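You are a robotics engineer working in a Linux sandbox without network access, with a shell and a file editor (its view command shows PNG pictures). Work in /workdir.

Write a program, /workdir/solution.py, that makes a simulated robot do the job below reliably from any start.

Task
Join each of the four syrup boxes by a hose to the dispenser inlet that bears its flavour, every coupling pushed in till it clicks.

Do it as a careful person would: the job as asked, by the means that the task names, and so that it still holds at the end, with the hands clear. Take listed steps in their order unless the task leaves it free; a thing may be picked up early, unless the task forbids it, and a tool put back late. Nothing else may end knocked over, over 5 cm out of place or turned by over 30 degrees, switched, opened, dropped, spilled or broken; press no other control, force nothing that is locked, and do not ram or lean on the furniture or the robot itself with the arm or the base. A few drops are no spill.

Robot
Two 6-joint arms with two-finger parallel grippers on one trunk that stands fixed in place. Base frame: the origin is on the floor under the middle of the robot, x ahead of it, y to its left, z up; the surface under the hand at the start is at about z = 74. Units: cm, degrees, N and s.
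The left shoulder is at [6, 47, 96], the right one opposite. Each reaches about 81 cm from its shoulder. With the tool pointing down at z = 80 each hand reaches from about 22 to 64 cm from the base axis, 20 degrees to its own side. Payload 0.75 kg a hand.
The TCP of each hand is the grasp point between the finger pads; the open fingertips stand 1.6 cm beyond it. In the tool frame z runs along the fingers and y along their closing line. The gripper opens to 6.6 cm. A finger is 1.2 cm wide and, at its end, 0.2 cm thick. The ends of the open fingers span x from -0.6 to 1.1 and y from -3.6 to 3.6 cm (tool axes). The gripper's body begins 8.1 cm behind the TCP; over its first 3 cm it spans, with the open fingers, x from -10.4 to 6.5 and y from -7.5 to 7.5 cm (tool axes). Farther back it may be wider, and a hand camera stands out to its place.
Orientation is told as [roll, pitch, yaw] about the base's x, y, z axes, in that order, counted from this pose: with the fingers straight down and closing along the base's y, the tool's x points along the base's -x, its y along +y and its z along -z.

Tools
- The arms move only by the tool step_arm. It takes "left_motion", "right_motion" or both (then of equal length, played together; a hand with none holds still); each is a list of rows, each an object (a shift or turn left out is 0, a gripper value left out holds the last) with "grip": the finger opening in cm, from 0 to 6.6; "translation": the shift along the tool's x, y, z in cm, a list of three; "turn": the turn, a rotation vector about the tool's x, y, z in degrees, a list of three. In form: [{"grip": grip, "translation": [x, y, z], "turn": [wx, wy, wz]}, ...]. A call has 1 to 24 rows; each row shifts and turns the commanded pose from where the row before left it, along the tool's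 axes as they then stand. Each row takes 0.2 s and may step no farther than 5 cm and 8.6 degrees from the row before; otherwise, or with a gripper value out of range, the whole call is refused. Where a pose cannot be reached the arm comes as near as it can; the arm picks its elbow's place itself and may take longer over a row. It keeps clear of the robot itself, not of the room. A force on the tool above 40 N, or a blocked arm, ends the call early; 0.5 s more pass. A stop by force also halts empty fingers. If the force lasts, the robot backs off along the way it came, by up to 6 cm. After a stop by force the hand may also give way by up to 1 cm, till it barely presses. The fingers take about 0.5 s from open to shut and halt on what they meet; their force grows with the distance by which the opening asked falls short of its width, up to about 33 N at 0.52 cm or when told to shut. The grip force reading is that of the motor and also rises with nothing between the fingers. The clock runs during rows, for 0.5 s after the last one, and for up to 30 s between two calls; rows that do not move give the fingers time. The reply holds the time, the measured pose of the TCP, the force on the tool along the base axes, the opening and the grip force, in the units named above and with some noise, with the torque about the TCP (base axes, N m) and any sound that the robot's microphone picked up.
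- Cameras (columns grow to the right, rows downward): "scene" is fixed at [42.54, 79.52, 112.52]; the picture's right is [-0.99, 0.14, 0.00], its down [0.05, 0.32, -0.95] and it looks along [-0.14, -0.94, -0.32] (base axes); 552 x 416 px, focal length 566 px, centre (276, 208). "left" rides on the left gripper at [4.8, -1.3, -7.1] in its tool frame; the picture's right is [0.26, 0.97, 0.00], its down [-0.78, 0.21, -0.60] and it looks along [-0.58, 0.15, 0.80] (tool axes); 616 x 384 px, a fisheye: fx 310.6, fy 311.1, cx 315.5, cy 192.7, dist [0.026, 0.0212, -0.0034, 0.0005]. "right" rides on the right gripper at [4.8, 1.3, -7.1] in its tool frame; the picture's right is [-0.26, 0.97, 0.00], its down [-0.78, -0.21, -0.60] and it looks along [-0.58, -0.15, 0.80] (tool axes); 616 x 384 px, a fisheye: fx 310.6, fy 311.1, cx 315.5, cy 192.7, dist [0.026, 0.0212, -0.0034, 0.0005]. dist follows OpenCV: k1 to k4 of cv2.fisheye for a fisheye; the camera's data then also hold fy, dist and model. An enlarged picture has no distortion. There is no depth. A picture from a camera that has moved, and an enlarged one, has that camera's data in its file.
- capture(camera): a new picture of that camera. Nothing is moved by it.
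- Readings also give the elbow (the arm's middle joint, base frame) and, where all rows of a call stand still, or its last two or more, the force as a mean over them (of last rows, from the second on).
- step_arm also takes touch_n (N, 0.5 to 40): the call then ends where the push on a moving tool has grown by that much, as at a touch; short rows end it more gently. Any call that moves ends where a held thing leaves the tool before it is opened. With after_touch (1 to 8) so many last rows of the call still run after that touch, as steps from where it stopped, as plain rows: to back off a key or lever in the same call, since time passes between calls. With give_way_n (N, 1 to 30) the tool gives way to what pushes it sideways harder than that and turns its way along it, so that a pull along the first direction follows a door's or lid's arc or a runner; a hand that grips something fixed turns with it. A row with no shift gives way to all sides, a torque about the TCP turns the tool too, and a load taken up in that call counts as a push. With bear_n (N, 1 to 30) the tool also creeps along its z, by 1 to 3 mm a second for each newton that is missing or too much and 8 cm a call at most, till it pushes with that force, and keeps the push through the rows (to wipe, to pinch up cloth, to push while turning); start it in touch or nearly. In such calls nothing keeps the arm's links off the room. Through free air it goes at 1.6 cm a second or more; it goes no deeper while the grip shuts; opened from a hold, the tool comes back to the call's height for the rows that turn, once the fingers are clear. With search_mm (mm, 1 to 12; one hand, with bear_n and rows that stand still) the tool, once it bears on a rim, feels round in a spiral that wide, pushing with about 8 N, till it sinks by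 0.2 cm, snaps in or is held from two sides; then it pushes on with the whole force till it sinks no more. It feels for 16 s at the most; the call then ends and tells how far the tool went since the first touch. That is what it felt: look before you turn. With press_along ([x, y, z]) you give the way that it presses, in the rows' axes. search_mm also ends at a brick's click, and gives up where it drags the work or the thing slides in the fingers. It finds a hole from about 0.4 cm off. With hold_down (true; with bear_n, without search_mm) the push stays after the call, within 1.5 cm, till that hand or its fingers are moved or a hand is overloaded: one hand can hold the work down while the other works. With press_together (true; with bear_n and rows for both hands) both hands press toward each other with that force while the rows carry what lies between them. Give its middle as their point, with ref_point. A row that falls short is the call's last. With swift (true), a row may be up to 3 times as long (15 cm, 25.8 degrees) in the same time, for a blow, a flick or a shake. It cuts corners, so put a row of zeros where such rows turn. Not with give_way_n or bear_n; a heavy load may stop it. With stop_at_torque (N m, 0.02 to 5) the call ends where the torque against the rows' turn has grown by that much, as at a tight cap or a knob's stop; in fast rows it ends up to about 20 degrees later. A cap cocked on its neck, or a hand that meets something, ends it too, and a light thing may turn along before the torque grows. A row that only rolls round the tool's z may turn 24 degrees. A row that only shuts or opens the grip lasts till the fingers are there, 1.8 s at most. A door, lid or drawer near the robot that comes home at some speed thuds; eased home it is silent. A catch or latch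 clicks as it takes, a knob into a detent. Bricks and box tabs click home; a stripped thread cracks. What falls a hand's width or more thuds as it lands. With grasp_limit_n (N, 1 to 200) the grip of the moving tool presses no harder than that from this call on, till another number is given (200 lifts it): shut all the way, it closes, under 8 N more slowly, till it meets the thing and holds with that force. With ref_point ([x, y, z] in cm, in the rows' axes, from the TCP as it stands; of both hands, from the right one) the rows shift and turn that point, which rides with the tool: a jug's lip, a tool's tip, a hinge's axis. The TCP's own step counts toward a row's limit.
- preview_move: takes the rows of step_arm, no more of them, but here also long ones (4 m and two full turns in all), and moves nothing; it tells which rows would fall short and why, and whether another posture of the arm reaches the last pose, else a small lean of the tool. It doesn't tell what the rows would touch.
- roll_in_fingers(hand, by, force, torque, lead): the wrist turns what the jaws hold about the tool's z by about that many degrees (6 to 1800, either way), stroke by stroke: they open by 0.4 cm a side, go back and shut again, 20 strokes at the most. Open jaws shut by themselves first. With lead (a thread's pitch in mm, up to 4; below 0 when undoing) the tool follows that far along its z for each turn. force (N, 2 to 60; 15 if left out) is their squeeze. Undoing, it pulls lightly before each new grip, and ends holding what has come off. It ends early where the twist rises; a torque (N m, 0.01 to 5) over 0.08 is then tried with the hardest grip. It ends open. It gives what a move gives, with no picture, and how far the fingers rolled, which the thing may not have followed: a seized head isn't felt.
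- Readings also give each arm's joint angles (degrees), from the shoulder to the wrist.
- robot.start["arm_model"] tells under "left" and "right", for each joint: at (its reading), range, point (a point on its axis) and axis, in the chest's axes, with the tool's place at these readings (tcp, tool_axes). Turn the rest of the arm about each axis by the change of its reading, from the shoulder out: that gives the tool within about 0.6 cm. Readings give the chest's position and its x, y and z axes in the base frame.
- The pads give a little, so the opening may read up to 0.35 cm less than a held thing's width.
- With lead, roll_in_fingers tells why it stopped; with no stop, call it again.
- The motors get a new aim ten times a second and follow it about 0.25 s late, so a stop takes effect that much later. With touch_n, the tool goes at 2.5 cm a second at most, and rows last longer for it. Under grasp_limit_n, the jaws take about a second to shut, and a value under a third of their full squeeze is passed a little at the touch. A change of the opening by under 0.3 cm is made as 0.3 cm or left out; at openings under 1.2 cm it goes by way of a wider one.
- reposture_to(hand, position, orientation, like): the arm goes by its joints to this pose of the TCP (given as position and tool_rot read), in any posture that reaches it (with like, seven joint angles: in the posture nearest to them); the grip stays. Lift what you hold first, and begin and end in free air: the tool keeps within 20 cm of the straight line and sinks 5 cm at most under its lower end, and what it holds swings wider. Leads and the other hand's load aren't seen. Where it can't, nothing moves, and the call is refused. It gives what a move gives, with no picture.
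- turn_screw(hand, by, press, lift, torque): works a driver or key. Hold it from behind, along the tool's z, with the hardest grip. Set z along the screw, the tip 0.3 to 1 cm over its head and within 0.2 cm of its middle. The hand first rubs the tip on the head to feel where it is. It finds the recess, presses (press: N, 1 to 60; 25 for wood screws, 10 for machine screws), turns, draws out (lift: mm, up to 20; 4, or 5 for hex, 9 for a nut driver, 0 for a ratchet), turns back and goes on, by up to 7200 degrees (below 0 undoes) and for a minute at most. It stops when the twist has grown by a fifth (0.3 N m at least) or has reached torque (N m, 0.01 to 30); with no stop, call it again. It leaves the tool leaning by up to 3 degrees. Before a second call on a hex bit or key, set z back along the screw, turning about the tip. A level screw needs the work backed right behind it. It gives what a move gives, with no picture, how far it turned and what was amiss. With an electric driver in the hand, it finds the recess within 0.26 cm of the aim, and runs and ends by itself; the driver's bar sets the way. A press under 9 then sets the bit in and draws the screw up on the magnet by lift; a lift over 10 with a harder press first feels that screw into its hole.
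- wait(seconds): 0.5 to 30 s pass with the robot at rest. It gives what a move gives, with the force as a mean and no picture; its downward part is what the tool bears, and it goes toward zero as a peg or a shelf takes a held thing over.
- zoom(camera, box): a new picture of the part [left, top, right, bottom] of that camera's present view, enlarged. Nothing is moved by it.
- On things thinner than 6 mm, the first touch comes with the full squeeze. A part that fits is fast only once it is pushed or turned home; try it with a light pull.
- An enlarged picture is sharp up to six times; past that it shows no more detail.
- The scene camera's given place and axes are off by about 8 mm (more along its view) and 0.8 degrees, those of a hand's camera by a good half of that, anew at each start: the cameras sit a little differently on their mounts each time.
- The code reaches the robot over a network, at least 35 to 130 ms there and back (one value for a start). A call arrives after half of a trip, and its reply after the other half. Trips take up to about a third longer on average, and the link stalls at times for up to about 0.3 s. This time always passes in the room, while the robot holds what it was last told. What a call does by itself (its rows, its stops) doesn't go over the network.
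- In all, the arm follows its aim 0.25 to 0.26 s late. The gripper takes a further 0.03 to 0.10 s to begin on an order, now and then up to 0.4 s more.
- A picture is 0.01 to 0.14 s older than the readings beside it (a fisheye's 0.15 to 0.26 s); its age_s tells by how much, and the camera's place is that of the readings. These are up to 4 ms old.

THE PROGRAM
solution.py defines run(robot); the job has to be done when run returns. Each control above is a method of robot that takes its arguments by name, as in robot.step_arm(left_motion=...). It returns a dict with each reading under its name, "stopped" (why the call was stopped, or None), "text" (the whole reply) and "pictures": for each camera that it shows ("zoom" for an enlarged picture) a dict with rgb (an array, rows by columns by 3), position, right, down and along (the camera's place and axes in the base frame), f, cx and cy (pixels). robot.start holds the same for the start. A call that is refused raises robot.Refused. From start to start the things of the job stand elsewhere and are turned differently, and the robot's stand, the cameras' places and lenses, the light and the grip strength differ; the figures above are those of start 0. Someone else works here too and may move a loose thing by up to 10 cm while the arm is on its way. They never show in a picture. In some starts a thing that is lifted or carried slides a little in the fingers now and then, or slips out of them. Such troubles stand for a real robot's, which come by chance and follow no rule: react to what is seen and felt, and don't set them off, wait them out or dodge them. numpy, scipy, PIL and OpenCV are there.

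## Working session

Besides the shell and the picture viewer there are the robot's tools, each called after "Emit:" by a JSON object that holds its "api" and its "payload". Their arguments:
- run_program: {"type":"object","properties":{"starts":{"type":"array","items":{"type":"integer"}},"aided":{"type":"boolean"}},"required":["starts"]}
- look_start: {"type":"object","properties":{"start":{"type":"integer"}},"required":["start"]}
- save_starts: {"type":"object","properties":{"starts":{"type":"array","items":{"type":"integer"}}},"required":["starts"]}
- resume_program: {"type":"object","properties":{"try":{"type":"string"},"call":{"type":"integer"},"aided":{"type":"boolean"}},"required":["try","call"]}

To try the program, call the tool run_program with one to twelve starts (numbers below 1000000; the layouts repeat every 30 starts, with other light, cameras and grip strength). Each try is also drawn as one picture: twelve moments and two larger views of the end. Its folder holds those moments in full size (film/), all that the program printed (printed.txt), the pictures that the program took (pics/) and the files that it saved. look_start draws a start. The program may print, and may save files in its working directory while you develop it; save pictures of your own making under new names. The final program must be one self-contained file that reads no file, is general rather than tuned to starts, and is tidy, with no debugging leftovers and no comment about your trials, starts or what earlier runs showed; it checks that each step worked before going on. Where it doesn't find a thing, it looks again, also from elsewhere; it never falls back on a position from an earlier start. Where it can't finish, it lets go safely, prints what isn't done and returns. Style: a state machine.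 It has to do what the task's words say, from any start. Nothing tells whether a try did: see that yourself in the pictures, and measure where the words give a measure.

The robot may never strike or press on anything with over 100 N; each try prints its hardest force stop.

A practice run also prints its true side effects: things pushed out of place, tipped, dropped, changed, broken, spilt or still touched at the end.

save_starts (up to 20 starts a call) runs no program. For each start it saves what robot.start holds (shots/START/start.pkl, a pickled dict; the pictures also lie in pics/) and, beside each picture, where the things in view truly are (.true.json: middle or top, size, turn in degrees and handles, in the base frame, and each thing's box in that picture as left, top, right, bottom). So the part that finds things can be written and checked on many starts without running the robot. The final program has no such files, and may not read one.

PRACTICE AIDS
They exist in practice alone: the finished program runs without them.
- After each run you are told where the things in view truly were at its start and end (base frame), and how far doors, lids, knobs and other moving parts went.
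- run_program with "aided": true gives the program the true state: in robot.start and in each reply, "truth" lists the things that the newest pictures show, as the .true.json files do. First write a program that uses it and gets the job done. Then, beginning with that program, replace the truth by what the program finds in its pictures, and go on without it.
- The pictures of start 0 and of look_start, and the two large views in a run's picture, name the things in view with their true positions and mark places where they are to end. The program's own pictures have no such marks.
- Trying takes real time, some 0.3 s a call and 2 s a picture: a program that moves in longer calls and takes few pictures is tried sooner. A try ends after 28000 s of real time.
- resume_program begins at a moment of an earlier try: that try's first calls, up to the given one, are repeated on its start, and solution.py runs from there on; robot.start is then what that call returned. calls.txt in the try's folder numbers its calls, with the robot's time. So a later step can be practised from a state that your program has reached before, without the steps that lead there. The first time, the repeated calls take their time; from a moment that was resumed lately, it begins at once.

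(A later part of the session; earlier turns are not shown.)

View /workdir/tmp/v.png

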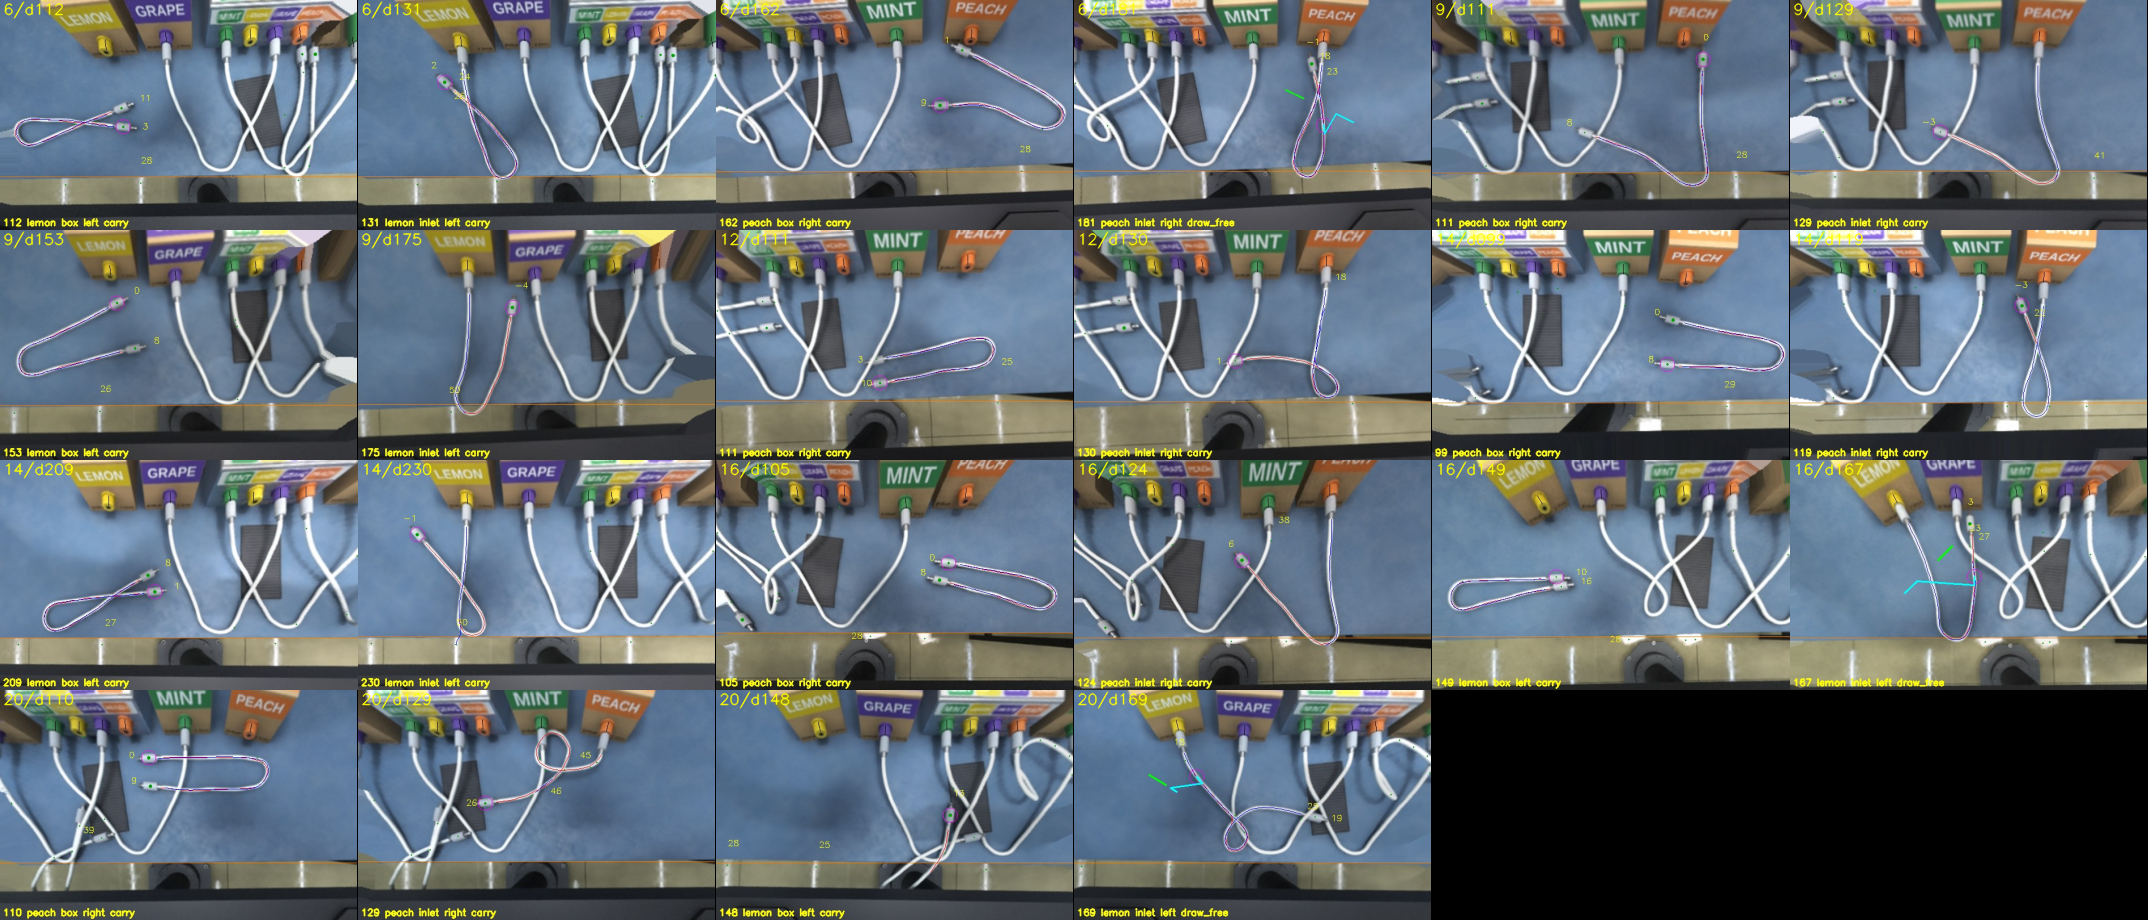

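```bash
cd /workdir/dev; sed -n 262,280p parts/d_map.py; cat parts/b_vision.py; cat off.py
```

```text
    return Hose(coupling.at(COUPLING_LENGTH + np.arange(6, 0, -1)[:, None]), coupling, UNTRACED)


def same_coupling(a, b):
    along, aside, _ = axes_along(a.axis) @ (a.at(COUPLING.middle) - b.at(COUPLING.middle))
    return abs(along) < 3 and abs(aside) < 1.2 and a.axis @ b.axis > 0.7


HOSE_LENGTH = 54
BEND_HALF, SOFT, STIFF = 7, 4, 30
# What it costs to take for a coupling something wholly unlike one, to do without seeing one, and without a traced way.
UNLIKENESS, HANGING, UNTRACED = 14, 17, 32
# Around a coupling's middle: from, to (toward the hose), inner, outer (to either side), weight of whiteness there.
COUPLING_ZONES = [(-1.3, 1.3, -1, 0.4, 0.3), (-1.3, 1.3, 0.4, 0.8, 0.7), (-1.3, 1.3, 1.25, 1.7, -0.4),
                  (-2.9, -2.1, -1, 1.0, -0.5), (-4.4, -3.4, -1, 0.7, -0.2), (1.9, 3.2, 0.6, 1.0, -0.6), (3, 5, -1, 0.3, 0.3)]

# ------------------------------------------------------------------ pictures and outline fitting

class Picture:
    """An image with the model of the camera that took it."""

    def __init__(self, data):
        self.rgb = data['rgb']
        self.size = np.array(self.rgb.shape[1::-1])
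        self.eye = np.array(data['position'], float)
        self.axes = np.array([data['right'], data['down'], data['along']], float)
        self.focal = np.array([data['f'], data.get('fy', data['f'])])
        self.centre = np.array([data['cx'], data['cy']])
        self.fisheye = data['dist'] if data.get('model') == 'fisheye' else None
        self.log = np.log(cv2.GaussianBlur(self.rgb.astype('f4'), (0, 0), 0.8) + 15)
        self.clear = np.pad(np.ones(self.size[::-1] - 8, bool), 4)

    def project(self, points):
        local = (points - self.eye) @ self.axes.T
        sideways, ahead = local[..., :2], local[..., 2:]
        if self.fisheye is None:
            return self.centre + self.focal * sideways / np.maximum(ahead, 1e-3)
        radius = np.linalg.norm(sideways, axis=-1, keepdims=True) + 1e-9
        angle = np.arctan2(radius, ahead)
        bent = angle * np.polyval([*self.fisheye[::-1], 1], angle ** 2)
        return self.centre + self.focal * sideways * bent / radius

    def ray(self, pixels):
        sideways = (np.asarray(pixels) - self.centre) / self.focal
        bent = np.linalg.norm(sideways, axis=-1, keepdims=True) + 1e-9
        angle = np.arctan(bent)
        for _ in range(0 if self.fisheye is None else 6):
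            angle = bent / np.polyval([*self.fisheye[::-1], 1], angle ** 2)
        return np.concatenate([sideways / bent * np.sin(angle), np.cos(angle)], -1) @ self.axes

    def point(self, pixels, height):
        """Where the rays of these pixels come down to a height."""
        rays = self.ray(pixels)
        return self.eye + rays * (self.eye[2] - height) / np.maximum(-rays[..., 2:], 0.05)

    def shows(self, pixels):
        column, row = np.moveaxis(np.clip(pixels, 0, self.size - 1).astype(int), -1, 0)
        return self.clear[row, column]

    def leave_out(self, fingers, pose):
        """Marks the pixels that show the fingers."""
        pixels = np.indices(self.size).T + 0.5
        self.clear &= ~fingers.hide(pose.to_tool(self.eye), self.ray(pixels) @ pose.axes)

    def pixels_per_cm(self, point):
        return np.linalg.norm(self.project(point + 0.1 * self.axes[0]) - self.project(point)) * 10


def sample(image, pixels):
    """Values of an image at a two-dimensional array of places."""
    return cv2.remap(image, (pixels - 0.5).astype('f4'), None, cv2.INTER_LINEAR, borderMode=cv2.BORDER_REPLICATE)


@dataclass
class Lathe:
    """A turned shape, given by pairs (distance from its front end, radius)."""
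    middle: float
    profile: list
    rims: list
    flanks: list

    def hides(self, line, eye, points):
        """Which of the points lie behind this shape as seen from the eye."""
        steps = np.r_[0.03, np.arange(0.06, 7, 0.07)][:, None]
        local = (points[:, None] + steps * unit(eye - points)[:, None] - line.origin) @ axes_along(line.axis).T
        lengths, radii = np.array(self.profile).T
        radius = np.interp(local[..., 0], lengths + 1e-6 * np.arange(len(lengths)), radii, left=0, right=0)
        return (np.hypot(local[..., 1], local[..., 2]) < radius - 0.004).any(1)

    def outline(self, line, eye):
        """Points of the visible edges, and the edges' directions there."""
        frame = axes_along(line.axis)
        seen_from = frame @ (eye - line.origin)
        facing = np.arctan2(seen_from[2], seen_from[1])
        rows = []
        around = facing + (np.arange(40) + 0.5) * np.pi / 20
        for length, radius in self.rims:
            rows += [(length, radius * np.cos(a), radius * np.sin(a), 0, -np.sin(a), np.cos(a)) for a in around]
        for first, last, radius in self.flanks:
            half = np.arccos(min(1, radius / np.hypot(*seen_from[1:])))
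            for a, length in itertools.product((facing - half, facing + half), np.arange(first, last, 0.12)):
                rows.append((length, radius * np.cos(a), radius * np.sin(a), 1, 0, 0))
        rows = np.array(rows)
        points, tangents = line.origin + rows[:, :3] @ frame, rows[:, 3:] @ frame
        visible = ~self.hides(line, eye, points)
        return points[visible], tangents[visible]


SOCKET = Lathe(middle=1.1,
               profile=[(0, 1.15), (0.1, 1.25), (1.8, 1.25), (1.8, 1.49), (2.2, 1.49)],
               rims=[(0, 0.52), (0, 1.15), (0.1, 1.25), (1.8, 1.25), (1.8, 1.49), (2.2, 1.49)],
               flanks=[(0.2, 1.8, 1.25)])
COUPLING = Lathe(middle=3.1,
                 profile=[(0, 0.29), (0.12, 0.385), (1.48, 0.385), (1.48, 0.8), (1.58, 0.9), (4.59, 0.9), (4.69, 0.8),
                          (4.69, 0.6), (5.7, 0.53), (5.7, 0.4), (6.7, 0.4)],
                 rims=[(0.12, 0.385), (1.58, 0.9), (4.59, 0.9), (4.69, 0.8), (5.7, 0.53)],
                 flanks=[(1.64, 2.05, 0.9), (2.2, 4.1, 0.92), (4.2, 4.59, 0.9)])
SOCKET_LENGTH = 2.2
STEM_LENGTH = 1.48
COUPLING_LENGTH = 5.7


class Fingers:
    """The two fingers as the hand's camera sees them, in the tool's axes."""
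    # One finger, shut: its knuckle, down its rear edge, across its tip and up its front edge.
    CORNERS = np.array([(1.8, 6, -2.7), (1.8, 2.05, -2.7), (1.45, 1.53, -1.47), (0.8, 0.18, 1.66),
                        (0.63, 0.02, 1.67), (-0.19, 0.02, 1.67), (-1.25, 0.31, -1.44)])
    middle = 0.0

    def __init__(self, opening):
        self.corners = {side: (self.CORNERS + opening / 2 * Y) * [1, side, 1] for side in (1, -1)}

    def outline(self, line, eye):
        edges = [(corners[i], corners[i + 1]) for corners in self.corners.values() for i in (2, 4, 5)]
        rows = [(a + along * unit(b - a), unit(b - a)) for a, b in edges
                for along in np.arange(0.1, np.linalg.norm(b - a) - 0.05, 0.12)]
        return line.origin + np.array(rows)[:, 0], np.array(rows)[:, 1]

    def hide(self, eye, rays):
        hidden = False
        for side, corners in self.corners.items():
            normals = -side * unit(np.cross(corners[:-1] - eye, corners[1:] - eye))
            knuckle, _, rear, _, tip, front = np.moveaxis(rays @ normals.T > -0.012, -1, 0)
            hidden = hidden | (knuckle | rear) & tip & front
        return hidden


# The share of an outline that has to meet edges for a fit to count.
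LEAST_SHARE = 0.5


def edge_normals(picture, points, tangents):
    pixels = picture.project(points)
    along = unit(picture.project(points + 0.01 * tangents) - pixels)
    return pixels, np.c_[-along[:, 1], along[:, 0]]


def likely_lines(picture, shape, guess, shifts, axes, blur):
    """The shifted and turned guesses whose outlines agree best with the picture's edges, the best first."""
    middle = guess.at(shape.middle)
    sigma = blur * picture.pixels_per_cm(middle)
    smooth = cv2.GaussianBlur(picture.log, (0, 0), max(0.5, sigma / 3))
    dx, dy = (cv2.Sobel(smooth, -1, *order, scale=sigma / 8) for order in ((1, 0), (0, 1)))
    tensor = np.dstack([(dx * dx - dy * dy).sum(2), 2 * (dx * dy).sum(2), (dx * dx + dy * dy).sum(2)])
    tensor = cv2.GaussianBlur(tensor[..., :2] / (tensor[..., 2:] + 0.015) * picture.clear[..., None], (0, 0), sigma)
    tensor -= cv2.GaussianBlur(tensor, (0, 0), 3 * sigma)
    found = []
    for axis in axes:
        line = Line(middle - shape.middle * axis, axis)
        points, tangents = (part[::2] for part in shape.outline(line, picture.eye))
        nx, ny = edge_normals(picture, points, tangents)[1].T
        pixels = picture.project(points + shifts[:, None])
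        scores = sample(tensor, pixels).reshape(len(shifts), -1) @ np.c_[nx * nx - ny * ny, 2 * nx * ny].ravel() / len(points)
        best = []
        for i in np.argsort(-scores)[:100]:
            if len(best) < 3 and all(np.linalg.norm(shifts[i] - shifts[j]) > 8 * blur for j in best):
                best.append(i)
        found += [(scores[i], line.shifted(shifts[i])) for i in best]
    return [line for _, line in sorted(found, key=lambda item: -item[0])]


def nearest_edges(picture, pixels, normals, reach):
    """For each pixel the offset of the clearest edge nearby along its normal, and whether there is one."""
    offsets = np.arange(-reach - 2, reach + 2.1, 0.5)
    across = pixels[:, None] + normals[:, None] * offsets[:, None]
    along = normals[:, None, ::-1] * [2, -2]
    values = sum(sample(picture.log, across + side * along) for side in (-1, 0, 1)) / 3
    slope, offsets = np.linalg.norm(values[:, 4:] - values[:, :-4], axis=2), offsets[3:-3]
    before, here, after = slope[:, :-2], slope[:, 1:-1], slope[:, 2:]
    merit = ((here > before) & (here >= after)) * np.minimum(here, 0.3) * np.exp(-(offsets / reach) ** 2)
    best = np.arange(len(pixels)), merit.argmax(1)
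    fraction = 0.25 * (after - before)[best] / np.maximum((2 * here - before - after)[best], 1e-6)
    return offsets[best[1]] + fraction, (merit[best] > 0) & (here[best] > 0.05)


def refine(picture, shape, line, fixed_axis=False, covered=None):
    """Fits the shape's outline to the edges; returns its line and the share of the outline that met one."""
    scale = picture.pixels_per_cm(line.at(1))
    damping = np.diag([2, 2, 2] + [1e9 if fixed_axis else 50] * 2)
    share = 0.0
    for reach in np.maximum(np.array([0.14, 0.1, 0.07, 0.05, 0.035, 0.025, 0.025]) * scale, 2):
        points, tangents = shape.outline(line, picture.eye)
        usable = picture.shows(picture.project(points))
        if covered is not None:
            usable &= ~covered(points)
        if usable.sum() < 0.35 * len(points):
            return line, 0.0
        points = points[usable]
        pixels, normals = edge_normals(picture, points, tangents[usable])
        offsets, present = nearest_edges(picture, pixels, normals, reach)
        pivots = axes_along(line.axis)[1:]
        moves = [*np.eye(3), *(np.cross(pivot, points - line.origin) for pivot in pivots)]
        slopes = np.array([((picture.project(points + 1e-3 * move) - pixels) * normals).sum(1) for move in moves]) * 1e3
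        change = np.zeros(5)
        for _ in range(6):
            misses = offsets - change @ slopes
            weighted = slopes * present / (1 + (misses / max(reach / 4, 0.6)) ** 2)
            change = np.linalg.solve(weighted @ slopes.T + damping, weighted @ offsets)
        line = Line(line.origin + change[:3], turn(change[3:] @ pivots) @ line.axis)
        share = np.mean(present & (np.abs(misses) < 1))
    return line, share


def locate(picture, shape, guess, shifts, axes, blur=0.07, **options):
    """The best fit of the shape among the shifts and axes around the guess, and its share of met edges."""
    best = guess, 0.0
    for count, start in enumerate(likely_lines(picture, shape, guess, shifts, axes, blur)[:12]):
        best = max(best, refine(picture, shape, start, **options), key=lambda fit: fit[1])
        if count >= 2 and best[1] > 0.75:
            break
    # A fit that is only half good has often taken one rim for the next.
    for nudge in (0.15, -0.15, 0.3, -0.3, 0.6, -0.6, 0.15, -0.15):
        if 0.35 < best[1] < 0.75:
            best = max(best, refine(picture, shape, best[0].shifted(nudge * best[0].axis), **options), key=lambda fit: fit[1])
    return best


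def shifts_in_view(picture, point, sideways, deep):
    """Shifts of a point: finely across the line of sight, coarsely along it."""
    across = np.arange(-sideways, sideways + 1e-6, 0.1)
    return grid(np.arange(-deep, deep + 1e-6, 0.5), across, across) @ axes_along(unit(point - picture.eye))


def axes_near(axis, yaws=(0,), pitches=(0,)):
    _, left, up = axes_along(axis)
    return [turn(np.radians(yaw * up + pitch * left)) @ axis for yaw in yaws for pitch in pitches]


# ------------------------------------------------------------------ sockets

# Colours as log(red / green), log(blue / green).
FLAVOURS = {'lemon': (0.17, -1.5), 'grape': (0.3, 0.85), 'mint': (-0.9, -0.4), 'peach': (0.65, -0.8)}


def colour_likeness(picture, flavour):
    colour = np.array(FLAVOURS[flavour], 'f4')
    chroma = (picture.log[..., ::2] - picture.log[..., 1:2]) / (colour @ colour)
    return np.clip(chroma @ colour - 1.5 * np.abs(chroma @ (colour[::-1] * [1, -1])), 0, 1).astype('f4') * picture.clear


def colour_spots(picture, flavour, pixels_per_cm, least):
    """The pixels of the socket-sized spots of a flavour's colour, the clearest first."""
    likeness = colour_likeness(picture, flavour)
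    inner, outer = (cv2.GaussianBlur(likeness, (0, 0), width * pixels_per_cm) for width in (0.8, 1.6))
    contrast = inner - outer
    peaks = np.argwhere((contrast > least) & (contrast == ndimage.maximum_filter(contrast, int(3 * pixels_per_cm))))
    return [peak[::-1] + 0.5 for peak in sorted(peaks, key=lambda peak: -contrast[tuple(peak)])]


def fit_socket(picture, flavour, middle, axis, yaws, deep):
    """The socket of this flavour whose middle lies near the given one, or None."""
    level = unit(axis * LEVEL)
    line, share = locate(picture, SOCKET, Line(middle - SOCKET.middle * level, level),
                         shifts_in_view(picture, middle, 1.5, deep), axes_near(level, yaws, (-4, 4)))
    note('  fit', line, share)
    face = line.origin + 0.85 * np.array([heading(a) for a in np.arange(0, 6.2, 0.3)])[:, [2, 0, 1]] @ axes_along(line.axis)
    coloured = np.median(sample(colour_likeness(picture, flavour), picture.project(face[None]))) > 0.2
    return line if coloured and share > LEAST_SHARE else None

import glob,json,os,sys,pickle,types,time
exec(''.join(open(f).read() for f in sorted(glob.glob('/workdir/dev/parts/*.py'))))
_d=open('/workdir/dev/dbg.py').read()
exec(_d.split('_locate, _refine')[0]); exec('def truth_marks'+_d.split('def truth_marks')[1].split('_truths = []')[0])
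note=lambda *a: print(*[fmt(x) for x in a])
def keep(what,*a):
    if what=='ends': _kept['ends']=a[1]
sys.path.insert(0,'/workdir/dev')
from show import sheet
def load(f):
    d=json.load(open(f.replace('.png','.json'))); d['rgb']=cv2.imread(f)[...,::-1].copy(); return Picture(d)
def views_of(f, h):
    out=[]
    for v in pickle.load(open(f,'rb'))[h]:
        p=Picture(v['data']); pose=Pose(*v['pose']); p.eye-=pose.axes@v['error']; p.leave_out(Fingers(v['opening']),pose); out.append(p)
    return out
def survey_of(f):
    d=pickle.load(open(f,'rb')); P=[]
    for st in d['pictures']:
        p=Picture.__new__(Picture); p.__dict__.update(st); p.rgb=cv2.imdecode(st['rgb'],1); p.clear=np.unpackbits(st['clear'])[:p.rgb[...,0].size].reshape(p.rgb.shape[:2]).astype(bool)
        p.log=np.log(cv2.GaussianBlur(p.rgb.astype('f4'), (0, 0), 0.8) + 15); P.append(p)
    known={k:Line(*v) for k,v in d['known'].items()} or find_sockets(socket_map(P))
    s=Survey(d['side'],P,d.get('correction',np.eye(3)),known,[k for k in d['plugged'] if k in known]); s.d=d; return s
def arms_of(start):
    r=types.SimpleNamespace(start=pickle.load(open(f'/workdir/shots/{start%30}/start.pkl','rb')))
    return {1:Arm(r,'left'),-1:Arm(r,'right')}
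def picture_of(st):
    p=Picture.__new__(Picture); p.__dict__.update(st); p.rgb=cv2.imdecode(st['rgb'],1); p.clear=np.unpackbits(st['clear'])[:p.rgb[...,0].size].reshape(p.rgb.shape[:2]).astype(bool)
    p.log=np.log(cv2.GaussianBlur(p.rgb.astype('f4'), (0, 0), 0.8) + 15); return p
```

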